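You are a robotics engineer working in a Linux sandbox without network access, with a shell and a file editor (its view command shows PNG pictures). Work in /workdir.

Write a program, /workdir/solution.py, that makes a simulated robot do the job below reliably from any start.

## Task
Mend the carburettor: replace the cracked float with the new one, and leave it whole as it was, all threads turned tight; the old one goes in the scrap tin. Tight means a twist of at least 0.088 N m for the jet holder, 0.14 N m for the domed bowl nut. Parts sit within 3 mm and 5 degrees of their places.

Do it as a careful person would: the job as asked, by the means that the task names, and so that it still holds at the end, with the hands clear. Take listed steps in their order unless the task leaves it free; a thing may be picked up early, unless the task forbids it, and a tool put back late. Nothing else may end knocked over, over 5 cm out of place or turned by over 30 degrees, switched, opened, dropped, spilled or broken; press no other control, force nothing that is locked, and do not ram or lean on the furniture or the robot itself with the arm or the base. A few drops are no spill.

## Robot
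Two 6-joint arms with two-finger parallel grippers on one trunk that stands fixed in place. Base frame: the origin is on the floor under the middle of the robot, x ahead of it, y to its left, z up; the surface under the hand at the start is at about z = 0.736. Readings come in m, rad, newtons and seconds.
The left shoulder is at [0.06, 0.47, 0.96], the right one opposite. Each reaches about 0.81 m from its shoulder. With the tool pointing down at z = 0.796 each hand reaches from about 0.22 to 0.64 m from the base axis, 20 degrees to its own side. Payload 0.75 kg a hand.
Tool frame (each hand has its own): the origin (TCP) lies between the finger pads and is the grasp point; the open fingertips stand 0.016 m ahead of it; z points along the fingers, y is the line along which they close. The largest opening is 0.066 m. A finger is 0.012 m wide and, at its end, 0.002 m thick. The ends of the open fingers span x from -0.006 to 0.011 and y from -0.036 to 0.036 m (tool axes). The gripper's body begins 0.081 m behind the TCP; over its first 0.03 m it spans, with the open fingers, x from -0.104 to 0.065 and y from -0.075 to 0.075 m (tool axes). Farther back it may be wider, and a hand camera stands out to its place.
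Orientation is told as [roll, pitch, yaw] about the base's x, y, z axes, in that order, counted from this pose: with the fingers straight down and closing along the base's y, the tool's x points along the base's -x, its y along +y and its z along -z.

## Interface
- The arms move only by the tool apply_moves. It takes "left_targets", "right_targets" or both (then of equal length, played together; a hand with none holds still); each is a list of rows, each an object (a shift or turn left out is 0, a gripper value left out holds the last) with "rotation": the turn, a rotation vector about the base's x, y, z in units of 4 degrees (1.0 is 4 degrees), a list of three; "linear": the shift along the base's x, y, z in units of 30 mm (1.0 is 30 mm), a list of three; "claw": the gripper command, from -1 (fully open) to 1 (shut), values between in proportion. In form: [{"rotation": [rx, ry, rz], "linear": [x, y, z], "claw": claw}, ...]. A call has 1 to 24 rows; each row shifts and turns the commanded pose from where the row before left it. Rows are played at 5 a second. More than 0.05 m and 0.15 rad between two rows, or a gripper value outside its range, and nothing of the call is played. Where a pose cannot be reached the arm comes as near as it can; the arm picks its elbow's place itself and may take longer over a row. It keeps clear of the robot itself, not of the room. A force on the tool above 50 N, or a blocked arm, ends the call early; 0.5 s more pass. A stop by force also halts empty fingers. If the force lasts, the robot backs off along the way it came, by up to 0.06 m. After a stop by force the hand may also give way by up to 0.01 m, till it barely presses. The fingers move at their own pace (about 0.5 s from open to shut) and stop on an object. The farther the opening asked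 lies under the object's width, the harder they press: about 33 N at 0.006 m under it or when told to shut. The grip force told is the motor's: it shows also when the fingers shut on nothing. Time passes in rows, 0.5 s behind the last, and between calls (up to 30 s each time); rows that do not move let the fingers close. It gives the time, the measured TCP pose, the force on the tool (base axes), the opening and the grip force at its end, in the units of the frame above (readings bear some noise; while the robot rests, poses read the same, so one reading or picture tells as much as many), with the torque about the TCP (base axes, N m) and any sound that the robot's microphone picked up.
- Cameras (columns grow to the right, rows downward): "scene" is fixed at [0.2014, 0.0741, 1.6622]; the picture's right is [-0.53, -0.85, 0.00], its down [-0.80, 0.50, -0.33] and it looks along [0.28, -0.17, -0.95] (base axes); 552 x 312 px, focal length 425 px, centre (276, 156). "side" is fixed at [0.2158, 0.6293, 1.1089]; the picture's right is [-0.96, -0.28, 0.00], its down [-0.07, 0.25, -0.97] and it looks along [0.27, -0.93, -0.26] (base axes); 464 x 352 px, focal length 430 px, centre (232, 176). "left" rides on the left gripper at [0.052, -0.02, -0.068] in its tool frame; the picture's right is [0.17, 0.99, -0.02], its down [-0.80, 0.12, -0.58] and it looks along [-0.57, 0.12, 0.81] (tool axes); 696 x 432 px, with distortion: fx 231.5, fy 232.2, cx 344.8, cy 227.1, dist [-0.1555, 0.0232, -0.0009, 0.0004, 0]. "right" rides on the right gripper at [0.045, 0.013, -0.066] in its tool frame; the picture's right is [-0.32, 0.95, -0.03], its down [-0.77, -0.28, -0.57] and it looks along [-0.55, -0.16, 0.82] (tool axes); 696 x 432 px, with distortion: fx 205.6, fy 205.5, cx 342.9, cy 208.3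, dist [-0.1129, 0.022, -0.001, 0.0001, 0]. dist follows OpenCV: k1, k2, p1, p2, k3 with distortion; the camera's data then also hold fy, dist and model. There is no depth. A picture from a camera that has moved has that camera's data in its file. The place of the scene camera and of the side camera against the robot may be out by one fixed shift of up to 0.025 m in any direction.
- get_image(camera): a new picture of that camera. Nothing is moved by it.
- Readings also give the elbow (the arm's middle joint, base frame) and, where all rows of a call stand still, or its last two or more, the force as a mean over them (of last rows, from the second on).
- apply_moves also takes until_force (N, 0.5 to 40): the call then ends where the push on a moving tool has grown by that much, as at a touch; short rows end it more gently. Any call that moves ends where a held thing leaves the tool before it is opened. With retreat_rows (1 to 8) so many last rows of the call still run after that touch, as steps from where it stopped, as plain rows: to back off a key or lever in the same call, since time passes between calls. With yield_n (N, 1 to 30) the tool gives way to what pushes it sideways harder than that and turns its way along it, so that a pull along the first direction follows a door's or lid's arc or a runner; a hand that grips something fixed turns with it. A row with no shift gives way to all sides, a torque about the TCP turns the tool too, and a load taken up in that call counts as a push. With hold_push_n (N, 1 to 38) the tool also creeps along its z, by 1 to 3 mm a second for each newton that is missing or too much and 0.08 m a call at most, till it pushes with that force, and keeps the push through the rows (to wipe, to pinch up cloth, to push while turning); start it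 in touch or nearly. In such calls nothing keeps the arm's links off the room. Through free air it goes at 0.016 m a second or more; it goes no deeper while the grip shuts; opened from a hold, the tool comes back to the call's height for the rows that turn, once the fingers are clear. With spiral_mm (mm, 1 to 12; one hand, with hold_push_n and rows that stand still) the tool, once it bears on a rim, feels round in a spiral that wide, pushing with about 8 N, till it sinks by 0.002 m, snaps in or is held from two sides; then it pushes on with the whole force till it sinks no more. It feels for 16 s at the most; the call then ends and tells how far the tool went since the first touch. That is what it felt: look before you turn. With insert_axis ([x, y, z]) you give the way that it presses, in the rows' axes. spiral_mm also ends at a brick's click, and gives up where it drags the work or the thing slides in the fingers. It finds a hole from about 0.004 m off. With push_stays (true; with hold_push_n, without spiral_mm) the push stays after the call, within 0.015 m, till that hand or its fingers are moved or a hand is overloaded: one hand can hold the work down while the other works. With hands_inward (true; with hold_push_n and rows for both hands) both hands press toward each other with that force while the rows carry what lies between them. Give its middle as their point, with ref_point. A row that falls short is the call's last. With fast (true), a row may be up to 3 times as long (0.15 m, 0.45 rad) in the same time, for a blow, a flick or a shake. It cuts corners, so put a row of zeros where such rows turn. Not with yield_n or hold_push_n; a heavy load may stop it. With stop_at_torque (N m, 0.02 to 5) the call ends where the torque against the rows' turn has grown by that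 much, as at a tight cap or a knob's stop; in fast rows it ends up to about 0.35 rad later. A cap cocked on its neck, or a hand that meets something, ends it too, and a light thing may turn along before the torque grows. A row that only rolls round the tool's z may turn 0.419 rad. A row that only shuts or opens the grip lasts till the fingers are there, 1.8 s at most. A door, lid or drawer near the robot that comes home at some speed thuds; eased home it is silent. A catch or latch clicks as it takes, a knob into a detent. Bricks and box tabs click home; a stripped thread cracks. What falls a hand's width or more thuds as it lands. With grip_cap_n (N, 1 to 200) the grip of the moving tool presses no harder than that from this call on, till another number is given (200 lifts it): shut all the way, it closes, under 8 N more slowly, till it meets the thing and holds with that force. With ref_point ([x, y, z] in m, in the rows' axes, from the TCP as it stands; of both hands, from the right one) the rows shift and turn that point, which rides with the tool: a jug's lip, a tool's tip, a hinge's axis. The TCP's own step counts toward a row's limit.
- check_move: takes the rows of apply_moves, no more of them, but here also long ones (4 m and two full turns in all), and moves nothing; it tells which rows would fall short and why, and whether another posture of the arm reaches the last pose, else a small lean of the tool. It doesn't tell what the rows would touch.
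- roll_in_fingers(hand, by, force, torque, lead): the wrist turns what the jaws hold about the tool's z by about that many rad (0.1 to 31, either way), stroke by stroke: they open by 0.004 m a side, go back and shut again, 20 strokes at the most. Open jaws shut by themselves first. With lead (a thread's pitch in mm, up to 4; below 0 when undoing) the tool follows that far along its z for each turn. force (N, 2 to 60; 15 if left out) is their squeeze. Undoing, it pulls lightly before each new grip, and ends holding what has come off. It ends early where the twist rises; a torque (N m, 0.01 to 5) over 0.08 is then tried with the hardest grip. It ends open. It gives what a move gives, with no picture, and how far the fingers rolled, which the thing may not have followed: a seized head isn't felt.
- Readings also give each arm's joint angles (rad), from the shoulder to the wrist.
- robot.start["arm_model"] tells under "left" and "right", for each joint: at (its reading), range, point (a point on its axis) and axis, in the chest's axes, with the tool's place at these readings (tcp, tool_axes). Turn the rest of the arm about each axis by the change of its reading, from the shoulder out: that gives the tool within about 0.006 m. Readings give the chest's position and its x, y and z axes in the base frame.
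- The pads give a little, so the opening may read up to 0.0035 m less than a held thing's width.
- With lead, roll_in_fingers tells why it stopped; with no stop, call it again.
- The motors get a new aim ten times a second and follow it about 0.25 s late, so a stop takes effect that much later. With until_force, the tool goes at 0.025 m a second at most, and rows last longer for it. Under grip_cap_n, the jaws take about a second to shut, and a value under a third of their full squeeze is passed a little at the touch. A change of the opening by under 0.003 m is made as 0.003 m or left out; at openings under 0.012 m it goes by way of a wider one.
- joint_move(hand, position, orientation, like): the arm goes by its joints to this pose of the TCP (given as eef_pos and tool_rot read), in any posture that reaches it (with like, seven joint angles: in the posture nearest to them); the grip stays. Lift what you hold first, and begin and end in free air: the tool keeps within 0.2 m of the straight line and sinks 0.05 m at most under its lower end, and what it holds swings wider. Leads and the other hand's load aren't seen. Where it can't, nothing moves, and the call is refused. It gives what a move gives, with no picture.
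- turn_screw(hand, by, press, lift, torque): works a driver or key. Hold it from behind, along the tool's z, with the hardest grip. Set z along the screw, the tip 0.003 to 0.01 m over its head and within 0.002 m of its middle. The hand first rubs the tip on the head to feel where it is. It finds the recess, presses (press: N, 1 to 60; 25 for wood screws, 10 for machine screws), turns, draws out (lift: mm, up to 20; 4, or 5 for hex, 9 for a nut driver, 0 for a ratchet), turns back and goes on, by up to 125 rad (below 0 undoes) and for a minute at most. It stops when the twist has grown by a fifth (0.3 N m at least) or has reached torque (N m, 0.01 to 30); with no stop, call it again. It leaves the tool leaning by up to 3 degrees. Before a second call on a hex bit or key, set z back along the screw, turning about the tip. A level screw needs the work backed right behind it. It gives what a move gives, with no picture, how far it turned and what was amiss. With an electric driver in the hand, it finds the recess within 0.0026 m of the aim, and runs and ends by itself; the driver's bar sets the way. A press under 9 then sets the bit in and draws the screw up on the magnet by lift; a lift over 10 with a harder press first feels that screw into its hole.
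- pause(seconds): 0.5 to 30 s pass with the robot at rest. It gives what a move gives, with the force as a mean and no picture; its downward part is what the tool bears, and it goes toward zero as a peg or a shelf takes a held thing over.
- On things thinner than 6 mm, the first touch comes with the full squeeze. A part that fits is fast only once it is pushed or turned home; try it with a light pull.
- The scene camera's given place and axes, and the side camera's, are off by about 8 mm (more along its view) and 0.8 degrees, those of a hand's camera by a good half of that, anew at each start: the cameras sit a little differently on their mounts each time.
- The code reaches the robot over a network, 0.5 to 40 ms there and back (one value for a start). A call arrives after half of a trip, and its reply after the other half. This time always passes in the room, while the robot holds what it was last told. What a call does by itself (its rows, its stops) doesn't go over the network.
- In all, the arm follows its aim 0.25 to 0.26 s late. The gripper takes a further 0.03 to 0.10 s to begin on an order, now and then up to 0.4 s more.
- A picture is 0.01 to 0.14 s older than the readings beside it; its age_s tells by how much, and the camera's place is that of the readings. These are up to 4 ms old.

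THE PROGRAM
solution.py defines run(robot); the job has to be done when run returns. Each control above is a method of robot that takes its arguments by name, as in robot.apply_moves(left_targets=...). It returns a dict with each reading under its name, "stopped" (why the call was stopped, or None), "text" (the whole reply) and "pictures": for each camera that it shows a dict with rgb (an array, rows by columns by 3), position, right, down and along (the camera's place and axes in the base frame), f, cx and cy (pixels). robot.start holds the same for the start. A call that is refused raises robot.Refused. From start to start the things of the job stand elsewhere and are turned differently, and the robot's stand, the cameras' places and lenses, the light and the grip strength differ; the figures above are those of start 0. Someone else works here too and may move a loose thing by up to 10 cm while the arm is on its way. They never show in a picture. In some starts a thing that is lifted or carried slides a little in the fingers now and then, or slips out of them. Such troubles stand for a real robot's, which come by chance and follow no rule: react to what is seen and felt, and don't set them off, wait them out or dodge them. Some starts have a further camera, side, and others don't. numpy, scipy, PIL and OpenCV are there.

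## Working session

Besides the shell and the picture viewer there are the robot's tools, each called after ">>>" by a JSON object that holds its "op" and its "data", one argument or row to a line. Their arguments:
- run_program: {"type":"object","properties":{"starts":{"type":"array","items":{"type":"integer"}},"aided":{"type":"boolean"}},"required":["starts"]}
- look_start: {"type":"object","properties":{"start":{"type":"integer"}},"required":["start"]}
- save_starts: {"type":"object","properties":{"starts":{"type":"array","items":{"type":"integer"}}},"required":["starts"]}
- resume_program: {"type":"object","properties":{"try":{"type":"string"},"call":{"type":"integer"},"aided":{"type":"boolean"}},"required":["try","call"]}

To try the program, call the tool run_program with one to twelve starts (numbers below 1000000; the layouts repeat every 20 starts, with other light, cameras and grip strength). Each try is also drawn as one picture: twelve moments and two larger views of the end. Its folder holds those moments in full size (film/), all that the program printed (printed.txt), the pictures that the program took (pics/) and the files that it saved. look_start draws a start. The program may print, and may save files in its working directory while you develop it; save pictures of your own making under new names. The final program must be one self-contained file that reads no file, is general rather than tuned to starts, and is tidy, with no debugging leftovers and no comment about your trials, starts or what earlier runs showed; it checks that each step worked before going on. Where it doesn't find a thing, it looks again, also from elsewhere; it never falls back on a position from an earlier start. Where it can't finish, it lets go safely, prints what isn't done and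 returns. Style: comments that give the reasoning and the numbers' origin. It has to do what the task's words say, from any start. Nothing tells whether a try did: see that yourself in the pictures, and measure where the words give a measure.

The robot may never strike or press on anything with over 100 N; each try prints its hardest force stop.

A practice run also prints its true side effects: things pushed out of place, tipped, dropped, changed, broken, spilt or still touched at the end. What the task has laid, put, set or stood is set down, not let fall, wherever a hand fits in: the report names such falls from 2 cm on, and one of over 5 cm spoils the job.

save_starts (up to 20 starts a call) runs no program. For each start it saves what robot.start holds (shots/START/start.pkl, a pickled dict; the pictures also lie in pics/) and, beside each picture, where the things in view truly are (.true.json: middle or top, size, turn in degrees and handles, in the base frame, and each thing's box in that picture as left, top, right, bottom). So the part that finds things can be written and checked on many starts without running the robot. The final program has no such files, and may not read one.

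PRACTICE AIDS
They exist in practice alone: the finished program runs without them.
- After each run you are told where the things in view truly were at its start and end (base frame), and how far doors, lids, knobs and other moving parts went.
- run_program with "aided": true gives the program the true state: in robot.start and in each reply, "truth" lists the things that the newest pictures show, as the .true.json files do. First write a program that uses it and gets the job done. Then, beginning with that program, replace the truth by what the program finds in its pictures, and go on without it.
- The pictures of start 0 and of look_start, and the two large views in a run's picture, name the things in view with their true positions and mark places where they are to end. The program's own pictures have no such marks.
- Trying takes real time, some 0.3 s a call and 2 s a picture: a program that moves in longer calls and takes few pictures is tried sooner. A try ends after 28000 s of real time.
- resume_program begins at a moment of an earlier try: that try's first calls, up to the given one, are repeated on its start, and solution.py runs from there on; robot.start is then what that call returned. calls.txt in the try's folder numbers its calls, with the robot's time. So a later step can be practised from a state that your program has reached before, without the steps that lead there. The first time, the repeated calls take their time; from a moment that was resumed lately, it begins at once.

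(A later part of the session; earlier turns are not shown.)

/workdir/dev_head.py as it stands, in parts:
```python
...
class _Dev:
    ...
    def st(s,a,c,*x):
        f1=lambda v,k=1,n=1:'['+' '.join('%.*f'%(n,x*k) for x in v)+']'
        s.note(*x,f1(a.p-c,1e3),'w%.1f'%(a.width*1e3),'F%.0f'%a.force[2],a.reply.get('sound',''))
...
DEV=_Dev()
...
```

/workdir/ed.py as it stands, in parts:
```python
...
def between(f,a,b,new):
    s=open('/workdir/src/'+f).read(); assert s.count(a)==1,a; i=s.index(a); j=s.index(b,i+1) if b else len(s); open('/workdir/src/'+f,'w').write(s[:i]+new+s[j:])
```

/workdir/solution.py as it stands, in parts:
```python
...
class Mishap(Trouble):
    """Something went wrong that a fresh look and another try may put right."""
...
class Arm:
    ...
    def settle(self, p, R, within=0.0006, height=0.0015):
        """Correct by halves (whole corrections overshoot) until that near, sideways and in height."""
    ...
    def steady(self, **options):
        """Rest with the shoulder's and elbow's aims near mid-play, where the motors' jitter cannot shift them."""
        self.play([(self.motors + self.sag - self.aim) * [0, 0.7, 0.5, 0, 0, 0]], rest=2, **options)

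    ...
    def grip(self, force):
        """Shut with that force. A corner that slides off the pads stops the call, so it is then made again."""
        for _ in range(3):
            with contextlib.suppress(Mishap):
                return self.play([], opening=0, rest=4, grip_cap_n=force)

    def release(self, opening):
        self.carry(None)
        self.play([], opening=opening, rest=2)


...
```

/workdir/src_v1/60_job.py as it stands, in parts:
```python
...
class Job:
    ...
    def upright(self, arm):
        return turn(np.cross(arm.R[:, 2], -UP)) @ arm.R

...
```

```bash
cd /workdir && python3 - <<'E'
from ed import *
between('60_job.py','''        for _ in range(3):
            arm.settle(goal, arm.upright(), 0.0008)''','    def face_flats','''        for _ in range(4):                  # a joint that had stuck may come free with a jump at any moment
            arm.settle(goal, arm.upright(), 0.0008)
            arm.steady()
            if arm.p[2] < goal[2] + 0.0025:
                arm.grip(squeeze)
                DEV.st(arm, goal, "regrip")  #dev
                if abs(arm.width - part.width) < 0.004:
                    return
                arm.release(part.opening + 0.004)
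        raise Mishap("the fingers missed the %s" % part.name)

''')
E
python3 build.py final && awk 'length>120' solution.py; grep -n -i "dev\b\|open(\|pickle\|truth\|trial\|\bruns\?\b\|\bstarts\?\b" solution.py | grep -i "#\|\"\"\"\|open(\|pickle\|truth\|dev"; python3 -c "import solution; print('imports ok')"; rm -rf __pycache__; sed -n '/^# -* the carburettor.s parts/,/^class Job/p' solution.py; tail -25 solution.py
```

```text
1786 lines
69:    """The chain described by robot.start["arm_model"], in the base frame."""
505:    """Points of a level plane; rows run along x and columns along y."""
1674:        """Run the nut down its thread, in short steps near the end, till the twist rises; then tighten it."""
imports ok
# ---------------------------------------------------------------- the carburettor's parts

# Sizes in mm at full scale, measured in the hand cameras; heights count from the carburettor's foot.
# The whole set may be some percent larger or smaller: the washer's height tells the factor.
WASHER_MIDDLE, STUD_TOP, NUT_TOP = 136.5, 146, 153.3
TIN_SIZE, TIN_FLOOR, BOARD_SIZE = np.array([105, 95, 25]), 4, np.array([218, 168, 8])

# A rim is (stacked rings as (radius, height), the quality that falls off outward, the arc that is used).
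ALL, NEAR, FAR = (-1, 1), (-0.2, 1), (-1, 0.15)
GASKET = [([(29.7, 85)], "dark", NEAR), ([(25.5, 89.5)], "light", NEAR)]
WASHER_EDGE = [([(10.3, -1.5), (10.3, 1.5)], "red", (-0.6, 1))]
STUD_RINGS = [(3, 137), (3, 144), (2.2, 145)]
FLOAT_RINGS = [(22, 0), (22.6, 1.5), (22.6, 15.5), (22, 17)]
BAFFLE_RINGS = [(18.8, 0), (18.8, 2.5)]
BOWL_RINGS = [(28.5, 0), (27.2, 40), (23.5, 44.5), (19.5, 46.3), (5.8, 50)]
WASHER_RINGS = [(10.3, 0), (10.3, 3)]
NUT_RINGS, JET_RINGS = [(7.4, 0), (7.4, 9.3), (5, 12.8), (1.8, 14.8)], [(8.8, 0), (8.8, 9.3)]
BOWL_HOLE, FLOAT_HOLE = ([(3.3, 50)], "dark", ALL), ([(8.2, 15.3)], "dark", ALL)

# seat: height of the underside when fitted. width: across the gripped faces. squeeze: N (the floats are thin).
# hold: the gripping fingertips' height above the underside. rest: the same where they touch down beside the part
#   (on the baffle's plate; wide open, the lower of the two tips touches a millimetre early).
# turns: of its thread till it is free, give or take one. torque: N m, the task's least figure.
# leeway: how much too high it may read when it has gone home; caught on the way, it stands higher than that.
# rims: what its place is measured by. marks: what tells it from wood, shadows and the other parts, if not the rims.
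# held: what shows between the fingers. fitted: what shows it on the stud, if not its first rim.
# proof: the score that this has to reach, midway between the scores with the part there and without it
#   (or, for the washer, with it hanging askew).
# falls: how it may lie other than upright. bore: radius of a hole that shows whichever way up it lies.
PARTS = {
    "domed nut": dict(seat=138, height=15, radius=8, width=14, hold=3, squeeze=20, turns=6.2, torque=0.14,
                      rims=[(NUT_RINGS, "brass", ALL)], marks=[(NUT_RINGS, "brass", ALL), (NUT_RINGS, "any", ALL)],
                      fitted=[(NUT_RINGS, "brass", FAR)]),     # its near side mirrors the washer's colour
    "washer": dict(seat=135, height=3, radius=10.4, width=20.8, hold=0, squeeze=20, leeway=2, proof=0.8, falls="",
                   rims=[(WASHER_RINGS, "red", ALL)], held=[(WASHER_RINGS, "red", NEAR)]),
    "bowl": dict(seat=85, height=50, radius=28.5, width=56, hold=16, rest=1, squeeze=20, falls="side over",
                 rims=[(BOWL_RINGS, "any", ALL), BOWL_HOLE], marks=[(BOWL_RINGS[1:], "grey", ALL), BOWL_HOLE],
                 held=[BOWL_HOLE], fitted=[(BOWL_RINGS, "any", (-1, 0))], leeway=3.5),
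    "jet holder": dict(seat=117.5, height=9.3, radius=9.6, width=16.8, hold=3.5, squeeze=20, turns=4, torque=0.088,
                       rims=[(JET_RINGS, "brass", ALL)], fitted=[(JET_RINGS, "brass", (-0.5, 1))],
                       marks=[(JET_RINGS, "brass", ALL), (JET_RINGS, "any", ALL), ([(5, 9.3)], "any", ALL)]),
    "baffle": dict(seat=107.5, height=10, radius=18.8, width=15.5, hold=4.5, rest=2.5, squeeze=20, falls="over",
                   rims=[(BAFFLE_RINGS, "any", ALL), (BAFFLE_RINGS, "grey", ALL)], bore=5.2,
                   marks=[(BAFFLE_RINGS, "grey", ALL), ([(5.2, 10)], "any", ALL)],
                   held=[(BAFFLE_RINGS, "dark", (0.7, 1))], proof=0.55),
    "cracked float": dict(seat=88.5, height=17, radius=22.6, width=45.2, hold=8, rest=1, squeeze=8,
                          rims=[(FLOAT_RINGS, "any", ALL), FLOAT_HOLE], proof=0.82),
    "new float": dict(seat=88.5, height=17, radius=22.6, width=45.2, hold=8, rest=1, squeeze=8,
                      rims=[(FLOAT_RINGS[2:], "light", ALL), FLOAT_HOLE], held=[FLOAT_HOLE]),
}


def scaled(rims, mm):
    return [(np.array(rings) * mm, quality, facing) for rings, quality, facing in rims]


def raised(rims, height):
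    return [(rings + [0, height], quality, facing) for rings, quality, facing in rims]


class Part:
    """A part in metres; place is the middle of its underside, on what holds it, home whether it is refitted."""

    def __init__(self, name, mm, seat, height, radius, width, hold, squeeze, rims,
                 marks=(), held=(), fitted=(), falls="side", bore=0, rest=0, turns=0, torque=0, leeway=3, proof=0.6):
        self.name, self.squeeze, self.turns, self.torque, self.proof = name, squeeze, turns, torque, proof
        self.seat, self.height, self.radius, self.width = seat * mm, height * mm, radius * mm, width * mm
        self.hold, self.rest, self.leeway, self.small = hold * mm, rest * mm, leeway * mm, hold < 5
        self.rims, self.marks, self.held = scaled(rims, mm), scaled(marks or rims, mm), scaled(held, mm)
        self.fitted = scaled(fitted or rims[:1], mm)
        self.shape = np.array(FLOAT_RINGS) * mm if "float" in name else self.rims[0][0]
        self.falls, self.bore = falls, bore * mm
        self.opening = min(self.width + 0.014, FULL_OPENING)
        self.place, self.axis, self.on, self.home = None, UP, "stud", False

    def ways_to_lie(self, count):
        """Where its own top may point after a fall: up, down, or count level directions."""
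        return [UP] + [-UP] * ("over" in self.falls) + list(circles([(1, 0)], count)) * ("side" in self.falls)

    def middle(self, axis):
        return UP * (self.height if axis[2] else self.width) / 2

    def solids(self, axis):
        """Corners of its outline and of its bore's upper edge, about the point that it lies on."""
        corners = circles(self.shape, 24) - UP * self.height / 2
        corners = self.middle(axis) + corners @ turn(np.cross(UP, axis) * np.pi / 2).T * (axis[2] or 1)
        return [corners] + [circles([(self.bore, self.height)])] * bool(self.bore)


# ---------------------------------------------------------------- the job

# Fingertip poses for the survey of the right arm (mirrored for the left), all over 4 cm above the tallest part:
# x, y, z, yaw, and the tilts away from the shoulder and across. Varied tilts and yaws bring out the offsets.
SURVEY = [(.36, -.50, .95, -.4, .1, -.1), (.36, -.42, .95, .3, 0, 0), (.42, -.34, .97, .5, .25, 0),
          (.28, -.30, .94, 0, 0, .2), (.36, -.25, .94, -.9, 0, 0), (.42, -.20, .95, .2, 0, -.2),
          (.34, -.18, .94, 1.4, 0, 0), (.34, -.16, .95, 2.4, 0, 0), (.30, -.14, .99, .8, -.2, 0),
          (.40, -.08, .96, 0, .3, 0), (.28, -.04, .95, -.6, 0, 0), (.33, 0, .96, .5, .3, .15),
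          (.30, .06, .97, -.1, .45, -.15)]
SIXTH = np.pi / 3           # a hexagon's period
PITCH = 0.001               # of both threads
ROLL_END = 2.93             # the last joint's range is 3.05 rad either way
SIDE_LIMIT = 0.5            # a wall may stand by the bench: the hands go out little farther than the shoulders
TRUNK_FRONT = 0.135         # nearer than this x, the robot holds its hands off its own frame
HARD_GRIP = 33              # N, all that the gripper has
PAD_MIDDLE = 0.002          # the pads lie this far along the tool's x; at their edge, a round part is squeezed out
MOST_LEAN = np.radians(46)  # leaning farther, the gripper's body would meet the table before the fingers do


class Job:
        if arm:
            arm.release(FULL_OPENING)
        self.withdraw()


OUTER_PARTS = ["domed nut", "washer", "bowl", "jet holder", "baffle"]
STEPS = ([(name, "table") for name in OUTER_PARTS] + [("cracked float", "tin"), ("new float", "stud")]
         + [(name, "stud") for name in reversed(OUTER_PARTS)])


def run(robot):
    """Do the steps in their order; where one fails for good, let go safely and tell what is left."""
    job, to_do = Job(robot), list(STEPS)
    failures = Trouble, robot.Refused, ValueError, cv2.error        # the last two: a picture with nothing in it
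    try:
        job.survey()
        while to_do:
            job.move(*to_do[0])
            to_do.pop(0)
    except failures as trouble:
        print("Stopped: %s. Not done: %s." % (trouble, ", ".join("%s to the %s" % step for step in to_do)))
    try:
        job.finish()
    except failures as trouble:
        print("The hands are not clear: %s." % trouble)
```

```bash
cd /workdir && wc -l solution.py && python3 -c "import solution; print('ok')" && sed -n 1,200p solution.py
```

```text
1786 solution.py
ok
"""Replace the carburettor's cracked float.

The carburettor stands upside down and loose on the bench. On its stud sit, from the top: the domed nut, a
washer, the bowl, the jet holder, a baffle and the float. They are taken off one by one and parked on the bench,
the cracked float is set into the scrap tin, and the new float and the rest go back on in reverse order.

The fits are about a millimetre wide, while the readings are off by several millimetres and degrees and the
joints stick. Therefore:
- Each arm first surveys the bench with its hand camera and calibrates itself from those pictures. The fixed
  cameras are too coarse and too loosely mounted to help. Heights are then felt with the fingertips.
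- Moves are planned in joint space, where each joint's friction can be allowed for, and end in small
  corrections against the readings.
- Every step is checked: a grip by the opening, a fit by the height at which it lands, a nut by its twist, and
  each part's new place by a picture. After a mishap the part is sought afresh and its step goes on from there.

Units are metres, radians and newtons in the base frame, unless said otherwise. A score, from 0 to 1, is about the
share of an expected outline that lies on an edge in the pictures. Wood grain and shadows alone give up to 0.5,
so a find needs 0.55 to 0.7, the more the wider the search; 0.4 does where the thing is known to be near.
"""

import contextlib
import copy
import itertools

import cv2
import numpy as np
from scipy import ndimage
from scipy.linalg import block_diag
from scipy.sparse import coo_matrix
from scipy.sparse.csgraph import connected_components
from scipy.spatial.transform import Rotation

UP = np.array([0.0, 0.0, 1.0])
LEVEL = np.array([1.0, 1.0, 0.0])           # keeps the level part of a vector
FINGERS_DOWN = np.diag([-1.0, 1.0, -1.0])   # tool axes at roll = pitch = yaw = 0
MOVING = [0, 1, 3, 4, 5, 6]                 # the third of the seven listed joints is fixed
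TIP = 0.014                                 # fingertips ahead of the TCP, as the hand cameras show them
FULL_OPENING = 0.066                        # robot's data
TABLE_ABOUT = 0.736                         # robot's data; only a first guess, the cameras measure it


class Trouble(Exception):
    """A step that could not be done, even after its retries."""


class Mishap(Trouble):
    """Something went wrong that a fresh look and another try may put right."""


def turn(vector):
    return cv2.Rodrigues(np.asarray(vector, float))[0]


def turn_between(start, end):
    return Rotation.from_matrix(end @ start.T).as_rotvec()


def norm(vector):
    return np.linalg.norm(vector, axis=-1)


def unit(vector):
    return vector / norm(vector)[..., None]


# ---------------------------------------------------------------- geometry

class Kinematics:
    """The chain described by robot.start["arm_model"], in the base frame."""

    def __init__(self, start, side):
        model = start["arm_model"][side]
        chest, chest_axes = np.array(start["chest position"]), np.array(start["chest axes"])
        # The left arm counts its three twisting joints the other way; turned round, both arms work alike.
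        self.signs = np.array([-1, 1, 1, -1, 1, -1]) if side == "left" else np.ones(6)
        self.rest = self.signs * np.array(model["at"])[MOVING]
        self.limits = np.array(model["range"])[MOVING]
        self.points = chest + np.array(model["point"])[MOVING] @ chest_axes
        self.axes = self.signs[:, None] * unit(np.array(model["axis"])[MOVING] @ chest_axes)
        self.tcp = chest + np.array(model["tcp"]) @ chest_axes
        self.tool = Rotation.from_matrix((np.array(model["tool_axes"]) @ chest_axes).T).as_matrix()
        self.shoulder, self.origin = self.points[1], np.zeros(3)

    def move(self, shift):
        """Shift the whole chain; origin keeps where the frame of the readings then lies."""
        self.points, self.tcp, self.origin = self.points + shift, self.tcp + shift, self.origin + shift

    def chain(self, q):
        """TCP position, tool axes and Jacobian at the joint angles q."""
        R, t, axes, points = np.eye(3), np.zeros(3), [], []
        for axis, point, angle in zip(self.axes, self.points, q - self.rest):
            axes.append(R @ axis)
            points.append(R @ point + t)
            step = turn(axis * angle)
            t, R = t + R @ (point - step @ point), R @ step
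        p, axes = R @ self.tcp + t, np.array(axes)
        return p, R @ self.tool, np.vstack([np.cross(axes, p - np.array(points)).T, axes.T])

    def pose(self, q):
        return self.chain(q)[:2]

    def allows(self, q):
        """Whether these angles are in range and clear of the straight wrist, where the arm would flip."""
        return bool(np.all((q > self.limits[:, 0]) & (q < self.limits[:, 1])) and q[4] > 0.15)

    def solve(self, p, R, seed):
        """Joint angles nearest to seed for a pose, or None where it is out of reach."""
        q = np.array(seed, float)
        for _ in range(40):
            at, axes, J = self.chain(q)
            error = np.r_[p - at, turn_between(axes, R)]
            if np.abs(error).max() < 1e-6:
                return q
            step = np.linalg.solve(J.T @ J + 1e-6 * np.eye(6), J.T @ error)
            q += step * min(1.0, 0.4 / np.abs(step).max())
            q[2] = max(q[2], 0.01)          # the elbow never bends backwards
        return None

    def posture(self, p, R):
        """Joint angles for a pose with the elbow up and the wrist unflipped, or None."""
        heading = np.arctan2(*(p - self.shoulder)[1::-1])
        across = R[:, 1] @ turn(UP * heading)
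        return self.solve(p, R, [heading, 0.4, 1.4, 0.0, 1.3, np.arctan2(across[0], across[1])])


class View:
    """A picture with its camera's place (C) and axes (columns of R: right, down, along)."""

    def __init__(self, picture):
        self.rgb = picture["rgb"]
        self.K = np.array([[picture["f"], 0, picture["cx"]],
                           [0, picture.get("fy", picture["f"]), picture["cy"]], [0, 0, 1.0]])
        self.dist = np.array(picture.get("dist", np.zeros(5)), float)
        self.C = np.array(picture["position"], float)
        axes = np.array([picture["right"], picture["down"], picture["along"]])
        self.R = Rotation.from_matrix(axes.T).as_matrix()

    def project(self, points):
        """Pixels of points; those behind or far beside the lens land outside the picture."""
        local = (np.asarray(points) - self.C) @ self.R
        depth = np.maximum(local[..., 2], 1e-4)
        x, y = local[..., 0] / depth, local[..., 1] / depth
        k1, k2, p1, p2, k3 = self.dist
        # Past the angle where it stops growing, the lens polynomial would fold points back into the picture.
        trial = np.linspace(0, 9, 91)
        widest = trial[1 + trial * (3 * k1 + trial * (5 * k2 + trial * 7 * k3)) < 0.1].min(initial=9.0)
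        r2 = np.minimum(x * x + y * y, widest)
        gain = 1 + r2 * (k1 + r2 * (k2 + r2 * k3))
        u = x * gain + 2 * p1 * x * y + p2 * (r2 + 2 * x * x)
        v = y * gain + p1 * (r2 + 2 * y * y) + 2 * p2 * x * y
        pixels = np.stack([u, v], -1) * np.diag(self.K)[:2] + self.K[:2, 2]
        return np.where((r2 < widest)[..., None], pixels, -1000.0)

    def undistort(self, pixels):
        pixels = np.array(pixels, float).reshape(-1, 1, 2)
        return cv2.undistortPointsIter(pixels, self.K, self.dist, None, None, (3, 60, 1e-9))[:, 0]

    def rays(self, pixels):
        flat = self.undistort(pixels)
        return unit(np.c_[flat, np.ones(len(flat))] @ self.R.T)


# ---------------------------------------------------------------- one arm

class Arm:
    """One arm, moved in joint space so that each joint's friction can be allowed for.

    q and R are the true joint angles and tool axes: the readings plus the calibrated offsets.
    p is the point that is steered: between the fingertips, or the underside of what they hold.
    """

    # How far each joint trails its aim (rad): half the hysteresis seen when it is swept to and fro.
    PLAY = np.array([0.003, 0.014, 0.006, 0.003, 0.002, 0.002])
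    # The aims' lead (rad) in the middle of the play, which gravity sets: the centimetre that the tool hangs low.
    SAG = np.array([0, -0.02, -0.006, 0, 0, 0])
    # Joint travel (rad) that counts as one unit of cost in a fine correction; the sticky shoulder is spared.
    EASE = np.array([0.02, 0.004, 0.02, 0.008, 0.012, 0.03])
    # Shift of the aims (rad) for one more newton straight down, from the arm's stiffness of about 1.5 N/mm.
    PRESS = np.array([0, 0.001, 0.0014, 0, 0, 0])

    def __init__(self, robot, side):
        self.robot, self.side = robot, side
        self.kin = Kinematics(robot.start, side)
        self.offsets, self.table = np.zeros(6), None
        self.point = np.zeros(3)
        self.take(robot.start)
        self.aim = self.motors              # what the motors are told, as joint angles
        self.slack = np.zeros(6)            # -1..1: on which side of its play each joint stands
        self.trail = []                     # each free move of the joints, and how far their aims then led
        self.sag = self.SAG.copy()
        camera = View(robot.start["pictures"][side])
        self.mount = self.R.T @ (camera.C - self.p), self.R.T @ camera.R
        self.top_ray = self.R.T @ camera.rays([(camera.K[0, 2], 0)])[0]
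        self.carry(None)

    def take(self, reply):
        """Keep the readings of a reply."""
        read = {key[len(self.side) + 1:]: value for key, value in reply.items()
                if key.startswith(self.side + "_")}
        coarse = self.kin.signs * np.array(read["joint angles"])[MOVING]
```

```bash
cd /workdir && ls runs | tail -15 && sed -n 200,620p solution.py
```

```text
034_start409
034_start411
034_start413
034_start417
034_start419
035_start402
035_start404
035_start407
035_start408
035_start410
035_start412
035_start414
035_start415
035_start416
035_start419
        coarse = self.kin.signs * np.array(read["joint angles"])[MOVING]
        # The pose is told to 0.1 mm, finer than the joint angles are.
        axes = Rotation.from_euler("xyz", read["tool_rot"]).as_matrix() @ FINGERS_DOWN
        fine = self.kin.solve(self.kin.origin + read["eef_pos"], axes, coarse)
        self.motors = coarse if fine is None else fine
        self.q = self.motors + self.offsets
        self.tcp, self.R = self.kin.pose(self.q)
        self.p = self.tcp + self.R @ self.point
        self.width, self.squeeze = read["gripper_width"], read["grip_force"]
        self.force, self.moment = np.array(read["contact_force"]), np.array(read["moment"])
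        self.reply = reply
        return reply

    def shift_frame(self, shift):
        """Lay this arm's picture of the room onto the other's."""
        self.kin.move(shift)
        self.take(self.reply)

    def carry(self, part):
        """From now on steer this part, which the fingers have centred between them (None: the fingertips)."""
        self.load, self.held_width = part, self.width
        self.point = UP * TIP if part is None else self.R.T @ (part.place - self.tcp) * [1, 0, 1]
        self.p = self.tcp + self.R @ self.point

    def look(self, with_load=False):
        """A picture with the calibrated camera's pose; the fingers are masked, and unless asked for, their load."""
        view = View(self.robot.get_image(camera=self.side)["pictures"][self.side])
        view.motors = self.motors
        view.C, view.R = self.tcp + self.R @ self.mount[0], self.R @ self.mount[1]
        solids = [self.tcp + corners @ self.R.T for corners in finger_solids(self.width)]
        if self.load and not with_load:
            solids.append(self.p + circles([(self.load.radius + 0.002, h) for h in (0, self.load.height)]))
        view.hidden = cover(view, solids)
        return view

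    def stand_back(self, R, drop, margin):
        """The shift of the hand that brings into view what lies drop below it, and margin all round."""
        lens, ray, back = R @ (self.mount[0] - self.point), R @ self.top_ray, unit(R[:, 0] * LEVEL)
        nearest = lens - ray * (lens[2] + drop) / ray[2]
        return back * max(margin - nearest @ back, 0)

    def attitude(self, place, spin=0.0, lean=0.0):
        """Tool axes over a place. At spin 0 the fingers close across the arm and lean points them outward;
        they always close along a level line, so a part keeps level under any spin."""
        heading = np.arctan2(*(place - self.kin.shoulder)[1::-1])
        return turn(UP * (heading + spin)) @ turn([0, -lean, 0]) @ FINGERS_DOWN

    def upright(self):
        """The present tool axes with the lean taken out."""
        return turn(np.cross(self.R[:, 2], -UP)) @ self.R

    def posture(self, p, R):
        return self.kin.posture(p - R @ self.point, R)

    def within_reach(self, p, R, bend):
        """The point, drawn in toward the shoulder till the elbow keeps that bend (rad)."""
        for _ in range(150):
            q = self.posture(p, R)
            if q is not None and q[2] > bend:
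                break
            p = p - 0.002 * unit((p - self.kin.shoulder) * LEVEL)
        return p

    def play(self, steps, opening=None, rest=1, **options):
        """Play rows for each step of the joints' aims, then rest rows, and check that the load is still held."""
        if not all(self.kin.allows(self.aim + sum(steps[:n + 1])) for n in range(len(steps))):
            raise Trouble("the %s arm would leave its joints' range" % self.side)
        rows, start, (p, R) = [], self.motors, self.kin.pose(self.aim)
        for step in steps:
            self.aim = self.aim + step
            self.slack = np.clip(self.slack + step / self.PLAY, -1, 1)
            p_next, R_next = self.kin.pose(self.aim)
            shift, rotation = p_next - p, turn_between(R, R_next)
            parts = int(max(norm(shift) / 0.048, norm(rotation) / (0.3 if "fast" in options else 0.145))) + 1
            rows += [{"linear": (shift / parts / 0.03).tolist(),
                      "rotation": (np.degrees(rotation) / parts / 4).tolist()} for _ in range(parts)]
            p, R = p_next, R_next
        rows += [{"linear": [0, 0, 0]} for _ in range(rest)]
        if opening is not None:
            rows[0]["claw"] = float(np.clip(1 - 2 * opening / FULL_OPENING, -1, 1))
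        for first in range(0, len(rows), 24):
            targets = {self.side + "_targets": rows[first:first + 24]}
            if self.take(self.robot.apply_moves(**targets, **options))["stopped"]:
                break
        stopped = self.reply["stopped"] or np.abs(self.aim - self.motors).max() > 0.3
        if stopped:                         # the sum of the rows no longer tells the aim
            self.aim, self.slack = self.motors + self.sag, np.zeros(6)
            self.refresh()
        elif abs(self.force[2]) < 4.5:
            self.trail.append((self.motors - start, self.aim - self.motors))
        if self.load and self.width < self.held_width - 0.003:      # more than a hexagon's corners make
            part, part.place = self.load, self.p.copy()
            self.carry(None)
            raise Mishap("the %s slipped out of the fingers" % part.name)
        if stopped:
            raise Mishap("the %s arm was stopped on its way" % self.side)

    def jump(self, aim):
        """Go by the joints. The order is absolute, so it also ends any drift in the sum of the rows."""
        p, R = self.kin.pose(aim)
        angles = Rotation.from_matrix(R @ FINGERS_DOWN).as_euler("xyz")
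        like = np.insert(self.kin.signs * aim, 2, 0)
        self.take(self.robot.joint_move(hand=self.side, position=(p - self.kin.origin).tolist(),
                                        orientation=angles.tolist(), like=like.tolist()))
        self.aim, self.slack = aim, np.clip(self.slack + (aim - self.aim) / self.PLAY, -1, 1)

    def refresh(self):
        """Make sure of the aim, and learn from the moves so far where each joint's mid-play lies."""
        with contextlib.suppress(self.robot.Refused):
            self.jump(self.aim)
        for joint, (moves, leads) in enumerate(np.transpose(self.trail)):
            sides = leads[moves > 0.001], leads[moves < -0.001]
            if min(map(len, sides)) >= 3:
                self.sag[joint] = np.mean([np.median(side) for side in sides])

    def glide(self, p, R, pace=0.02, **options):
        """Go in a straight line, pace metres a row; the wrist rolls the way that stays in its range."""
        goal = self.posture(p, R)
        if goal is None:
            raise Trouble("the %s arm cannot reach %s" % (self.side, np.round(p, 3)))
        roll = goal[5] - self.q[5]
        shift, swing = p - self.p, turn_between(self.R, R @ turn(-roll * UP))
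        count = int(max(norm(shift) / pace, (norm(swing) + abs(roll)) / 0.135)) + 1
        steps, q, slack = [], self.q, self.slack
        for part in np.arange(1, count + 1) / count:
            axes = turn(part * swing) @ self.R @ turn(part * roll * UP)
            last, q = q, self.kin.solve(self.p + part * shift - axes @ self.point, axes, q)
            if q is None:
                raise Trouble("the %s arm has no straight way to %s" % (self.side, np.round(p, 3)))
            # A joint that reverses gets its play taken up as it sets off.
            before, slack = slack, np.clip(slack + (q - last) / (0.6 * self.PLAY), -1, 1)
            steps.append(q - last + self.PLAY * (slack - before))
        self.play(steps, **options)

    def roll(self, angle, **options):
        """Turn the last joint alone; seen from above, a positive angle is clockwise and tightens."""
        pieces = int(abs(angle) / 2) + 1
        self.play(pieces * [np.r_[np.zeros(5), angle / pieces]], **options)

    def nudge(self, shift, R):
        """One small correction that puts position before orientation (0.2 mm weighs as 0.25 degrees)."""
        J = self.kin.chain(self.q)[2]
        lead = J[:3] @ ((self.aim - self.motors - self.sag) * [1, 0, 1, 1, 1, 1]) * LEVEL
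        if norm(lead) > 0.008:              # something holds the tool: about 3 N sideways is enough
            shift = shift - unit(lead) * max(shift @ unit(lead), 0)
        weight = np.repeat([1 / 0.0002, 1 / 0.0044], 3)
        J[:3] += np.cross(J[3:].T, self.p - self.tcp).T
        J, wish = J * weight[:, None], np.r_[shift, 0.4 * turn_between(self.R, R)] * weight
        self.play([np.linalg.solve(J.T @ J + np.diag(self.EASE ** -2), J.T @ wish)])

    def settle(self, p, R, within=0.0006, height=0.0015):
        """Correct by halves (whole corrections overshoot) until that near, sideways and in height."""
        for _ in range(25):
            error = p - self.p
            if (norm(error[:2]) < within and abs(error[2]) < max(height, within)
                    and norm(turn_between(self.R, R)) < max(0.012, 8 * within)):
                return True
            self.nudge(0.5 * error, R)
        return False

    def steady(self, **options):
        """Rest with the shoulder's and elbow's aims near mid-play, where the motors' jitter cannot shift them."""
        self.play([(self.motors + self.sag - self.aim) * [0, 0.7, 0.5, 0, 0, 0]], rest=2, **options)

    def creep(self, p, R, step=0.002, limit=3.5):
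        """Go up or down to p in small corrected steps. False if more than limit newtons resist."""
        way, dragging, resisted = np.sign(p[2] - self.p[2]), [2.0], 0
        # First wind the shoulder's aim through its play, or the elbow would swing the hand sideways.
        start, wind = self.q[1], self.PLAY[1] * (1 + way * self.slack[1])
        for _ in range(6 if wind > 0.002 else 0):
            self.play([np.eye(6)[1] * -way * wind])
            wind = 0.004
            if abs(self.q[1] - start) > 0.0008 or -way * self.force[2] > 5:
                break
        for _ in range(int(2 * abs(p[2] - self.p[2]) / step) + 40):
            error, before = p - self.p, self.p[2]
            if way * error[2] < 0.0005:
                return True
            stride = min(step * np.clip(1.6 - norm(error[:2]) / 0.0012, 0.4, 1), max(0.7 * abs(error[2]), 0.0008))
            self.nudge(0.5 * error * LEVEL + way * stride * UP, R)
            push = -way * self.force[2]
            if way * (self.p[2] - before) > 0.0008:
                dragging.append(min(push, 5.0))                 # what friction alone makes the force read
            excess = push - np.median(dragging)
            resisted = resisted + 1 if excess > limit else 0
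            if resisted >= 2 or excess > 2.5 * limit:
                break
        return False

    def bear(self, force):
        """Take all strain off what the tool rests on or grips, then press straight down with about that force."""
        self.play([self.motors + self.sag + self.PRESS * force - self.aim])
        self.slack, start = np.zeros(6), self.p[2]
        for _ in range(6):
            missing = force - self.force[2]
            if abs(missing) < 2 or abs(self.p[2] - start) > 0.0008:
                break
            self.play([self.PRESS * np.clip(missing, -6, 6)])

    def twist(self):
        """The torque against a tightening turn, as the mean of three readings."""
        readings = []
        for _ in range(3):
            self.play([])
            readings.append(self.moment[2])
        return np.mean(readings)

    def grip(self, force):
        """Shut with that force. A corner that slides off the pads stops the call, so it is then made again."""
        for _ in range(3):
            with contextlib.suppress(Mishap):
                return self.play([], opening=0, rest=4, grip_cap_n=force)

    def release(self, opening):
        self.carry(None)
        self.play([], opening=opening, rest=2)


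# ---------------------------------------------------------------- self-calibration

def feature_tracks(views):
    """View number, point number and undistorted place of SIFT points that three or more views agree on."""
    sift = cv2.SIFT_create(1500, contrastThreshold=0.006, edgeThreshold=12, enable_precise_upscale=True)
    places, looks = [], []
    for view in views:
        grey = cv2.cvtColor(view.rgb, cv2.COLOR_RGB2GRAY)
        keys, descriptors = sift.detectAndCompute(grey, (~view.hidden).astype(np.uint8))
        places.append(view.undistort([key.pt for key in keys]))
        looks.append(np.sqrt(descriptors / descriptors.sum(1, keepdims=True)))
    first = np.cumsum([0] + [len(flat) for flat in places])
    links = []
    for i, j in itertools.combinations(range(len(views)), 2):
        gap = 1 - looks[i] @ looks[j].T
        nearest = np.partition(gap, 1, axis=1)
        a = np.flatnonzero(nearest[:, 0] < 0.62 * nearest[:, 1])      # Lowe's ratio, squared
        b = gap[a].argmin(1)
        if len(a) >= 20:
            _, fits = cv2.findEssentialMat(places[i][a], places[j][b], np.eye(3), cv2.RANSAC, 0.99, 0.004)
            if fits is not None and fits.sum() >= 16:
                links += zip(first[i] + a[fits[:, 0] > 0], first[j] + b[fits[:, 0] > 0])
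    if len(links) < 200:
        raise Trouble("the hand camera shows too little detail to calibrate the arm")
    graph = coo_matrix((np.ones(len(links)), tuple(np.array(links).T)), shape=(first[-1],) * 2)
    track = connected_components(graph, directed=False)[1]
    seen_in = np.repeat(np.arange(len(views)), np.diff(first))
    counts = np.zeros((track.max() + 1, len(views)))
    np.add.at(counts, (track, seen_in), 1)
    keep = ((counts.sum(1) >= 3) & (counts.max(1) == 1))[track]
    return seen_in[keep], np.unique(track[keep], return_inverse=True)[1], np.vstack(places)[keep]


def meet(origins, rays, groups):
    """For each group of rays, the point nearest to all of them."""
    across = np.eye(3) - rays[:, :, None] * rays[:, None, :]
    A, b = np.zeros((groups.max() + 1, 3, 3)) + 1e-9 * np.eye(3), np.zeros((groups.max() + 1, 3, 1))
    np.add.at(A, groups, across)
    np.add.at(b, groups, across @ origins[:, :, None])
    return np.linalg.solve(A, b)[:, :, 0]


class Landmarks:
    """Feature points seen in several views, and what they say about the cameras' poses."""

    def __init__(self, views):
        self.views = views
        cam, point, flat = feature_tracks(views)
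        C, R = np.array([v.C for v in views])[cam], np.array([v.R for v in views])[cam]
        rays = unit(np.einsum("nij,nj->ni", R, np.c_[flat, np.ones(len(flat))]))
        sight = meet(C, rays, point)[point] - C
        # Keep points 0.12 to 0.9 m away whose rays meet within the 6 degrees that the readings may be off.
        odd = (np.sum(unit(sight) * rays, 1) < np.cos(0.1)) | (norm(sight) < 0.12) | (norm(sight) > 0.9)
        keep = np.bincount(point, odd)[point] == 0
        self.cam, self.flat = cam[keep], flat[keep]
        self.point = np.unique(point[keep], return_inverse=True)[1]
        self.X = meet(C[keep], rays[keep], self.point)

    def equations(self, tolerance):
        """Normal equations in each camera's shift and turn, the points eliminated (Schur complement)."""
        views, cam, point, n = self.views, self.cam, self.point, len(self.views)
        C, R = np.array([v.C for v in views])[cam], np.array([v.R for v in views])[cam]
        to_pixels = views[0].K[0, 0] / (1 + 0.25 * np.sum(self.flat ** 2, 1))     # the lens shrinks the rim
        for _ in range(3):                                  # the points follow the cameras first
            sight = self.X[point] - C
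            local = np.einsum("nji,nj->ni", R, sight)
            seen = local[:, :2] / local[:, 2:]
            miss = (seen - self.flat) * to_pixels[:, None]
            weight = 1 / 0.3 / np.hypot(1, norm(miss) / tolerance)                # SIFT is good to 0.3 px
            lens = np.dstack([np.tile(np.eye(2), (len(cam), 1, 1)), -seen])
            JX = lens @ R.transpose(0, 2, 1) * (weight * to_pixels / local[:, 2])[:, None, None]
            JC = np.dstack([-JX, np.cross(JX, sight[:, None])])
            r = (miss * weight[:, None])[:, :, None]
            U, gC = np.zeros((n, 6, 6)), np.zeros((n, 6, 1))
            V, gX = np.zeros((len(self.X), 3, 3)) + 100 * np.eye(3), np.zeros((len(self.X), 3, 1))
            for total, index, A, B in ((U, cam, JC, JC), (gC, cam, JC, r), (V, point, JX, JX), (gX, point, JX, r)):
                np.add.at(total, index, A.transpose(0, 2, 1) @ B)
            self.X = self.X - np.linalg.solve(V, gX)[:, :, 0]
        self.miss = np.median(norm(miss))
        W = np.zeros((len(self.X), n, 6, 3))
        W[point, cam] = JC.transpose(0, 2, 1) @ JX
        W = W.reshape(len(self.X), 6 * n, 3)
        WV = W @ np.linalg.inv(V)
        return block_diag(*U) - np.tensordot(WV, W, ([0, 2], [0, 2])), gC.ravel() - (WV @ gX).sum(0)[:, 0]


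def level_grid(low, high, step, z):
    """Points of a level plane; rows run along x and columns along y."""
    x, y = np.meshgrid(np.arange(low[0], high[0], step), np.arange(low[1], high[1], step), indexing="ij")
    return np.dstack([x, y, np.full_like(x, z)])


def blur(image, sigma):
    return cv2.GaussianBlur(np.asarray(image, np.float32), (0, 0), sigma)


def grain(views, grid):
    """Each view's wood grain laid onto a level grid, the others' mean, and how well the two agree locally."""
    def near(image):
        return cv2.blur(image, (17, 17))

    layers = []
    for view in views:
        pixels = view.project(grid).astype(np.float32)
        shade = np.log(cv2.remap(cv2.cvtColor(view.rgb, cv2.COLOR_RGB2GRAY), pixels, None, cv2.INTER_LINEAR) + 5.0)
        free = cv2.erode(cv2.remap((~view.hidden).astype(np.uint8), pixels, None, cv2.INTER_NEAREST), np.ones((9, 9)))
        fine = (blur(shade, 0.8) - blur(shade, 2.2)) * free          # leaves out the arm's soft shadows
        layers.append(fine / np.sqrt(near(fine * fine) + 1e-6))
    layers = np.array(layers)
    others = (layers.sum(0) - layers) / np.maximum((layers != 0).sum(0) - 1, 1).astype(np.float32)
    agreement = [near(a * b) / np.sqrt(near(a * a) * near(b * b) + 0.01) * (a != 0) for a, b in zip(layers, others)]
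    return layers, others, np.array(agreement)


def grain_equations(views, grid):
    """Normal equations in each camera's shift and turn that bring the table's grain to match."""
    layers, others, agreement = grain(views, grid)
    weights = np.clip((agreement - 0.45) / 0.35, 0, 1) / 5          # about 5 cells share one sample of noise
    used = (weights > 0).sum(0) >= 2
    weights, residuals, J = weights[:, used], layers[:, used], []
    residuals = residuals - (weights * residuals).sum(0) / weights.sum(0)
    for view, other in zip(views, others):
        sight = grid[used] - view.C
        slope = np.dstack(np.gradient(other, grid[1, 0, 0] - grid[0, 0, 0]))[used]
        push = np.c_[slope, -np.sum(slope * sight[:, :2], 1) / sight[:, 2]]
        J.append(-np.c_[push, np.cross(sight, push)])
    weighted = [j * w[:, None] for j, w in zip(J, weights)]
    shared = np.hstack(weighted) / np.sqrt(weights.sum(0))[:, None]
    H = block_diag(*[a.T @ j for a, j in zip(weighted, J)]) - shared.T @ shared
    return H, np.concatenate([r @ a for a, r in zip(weighted, residuals)])


def calibrate(arm, views):
    """Find the joints' zero offsets, the camera's mount and the table's height from one hand's views.

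    The unknowns x are 6 offsets, the mount's shift and turn, the table's height and, for each view,
    a small shift and turn that stand for the readings' noise. Their spreads follow the robot's data.
    Feature points (mostly on the leaflet) tie the views together; the level table gives the vertical.
    """
    n = len(views)
    # The gripper rides with the camera: besides the fingers, it is what stays dark in most views.
    brightness = np.percentile([view.rgb.max(2) for view in views], 60, axis=0)
    dark = brightness < 0.5 * np.percentile(brightness, 75)
    gripper = ndimage.binary_dilation(views[0].hidden | dark, iterations=5)
    for view in views:
        view.hidden = gripper
    spread = np.r_[0.003, 0.02, 0.02, [0.06] * 3, [0.006] * 6, 10, ([2e-4] * 3 + [8e-4] * 3) * n]
    x = np.zeros(len(spread))
    places = np.array([view.C[:2] for view in views])
    corners = places.min(0) - [0.02, 0.15], places.max(0) + [0.28, 0.15]

    def mount(x):
        return arm.mount[0] + x[6:9], turn(x[9:12]) @ arm.mount[1]

    def cameras(x):
        place, axes = mount(x)
        poses = [(*arm.kin.pose(view.motors + x[:6]), e) for view, e in zip(views, x[13:].reshape(n, 6))]
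        return (np.array([p + R @ place + e[:3] for p, R, e in poses]),
                np.array([turn(e[3:]) @ R @ axes for p, R, e in poses]))

    def match(z):
        return np.maximum(grain(views, level_grid(*corners, 0.003, z))[2] - 0.4, 0).sum()

    landmarks = Landmarks(views)
    for sweep in range(26):
        C, R = cameras(x)
        for view, place, axes in zip(views, C, R):
            view.C, view.R = place, axes
        M = np.c_[np.zeros((6 * n, 13)), np.eye(6 * n)]         # how the cameras move with x
        for k in range(12):
            C2, R2 = cameras(x + 1e-5 * (np.arange(len(x)) == k))
            M[:, k] = np.c_[C2 - C, Rotation.from_matrix(R2 @ R.transpose(0, 2, 1)).as_rotvec()].ravel() / 1e-5
        H, g = landmarks.equations(max(0.4, 8 * 0.7 ** sweep))  # the tolerance for outliers narrows
        H, g = M.T @ H @ M + np.diag(spread ** -2.0), g @ M + x / spread ** 2
        if sweep == 12:
            x[12] = max(TABLE_ABOUT + np.arange(-0.036, 0.041, 0.004), key=match)
        if sweep >= 12:
            M[2::6, 12] = -1                                    # a higher table is the same as lower cameras
            H_table, g_table = grain_equations(views, level_grid(*corners, 0.002, x[12]))
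            H, g = H + M.T @ H_table @ M, g + g_table @ M
        x = x - np.linalg.solve(H, g)
    if landmarks.miss > 0.8:
        raise Trouble("the calibration of the %s arm does not fit its pictures" % arm.side)
    arm.offsets, arm.mount, arm.table = x[:6], mount(x), x[12]
    arm.take(arm.reply)


# ---------------------------------------------------------------- finding things

# Slices through a finger, measured in the hand camera: z, least x, greatest x, thickness.
FINGER = [(0.0155, -0.003, 0.009, 0.005), (0.0, -0.008, 0.014, 0.016), (-0.02, -0.014, 0.019, 0.030),
          (-0.04, -0.020, 0.024, 0.040), (-0.06, -0.026, 0.026, 0.045)]


def tint(view, a, b):
    """Log ratio of two colour channels: it does not change with the light's strength."""
    return np.log((view.rgb[..., a] + np.float32(12)) / (view.rgb[..., b] + np.float32(12)))


def contrasts(rgb):
    """Log brightness and two tints; the tints count more, because shadows do not change them."""
    red, green, blue = np.moveaxis(np.log(rgb + np.float32(12)), 2, 0)
    return np.dstack([green, 2.5 * (red - green), 2.5 * (blue - green)])
```

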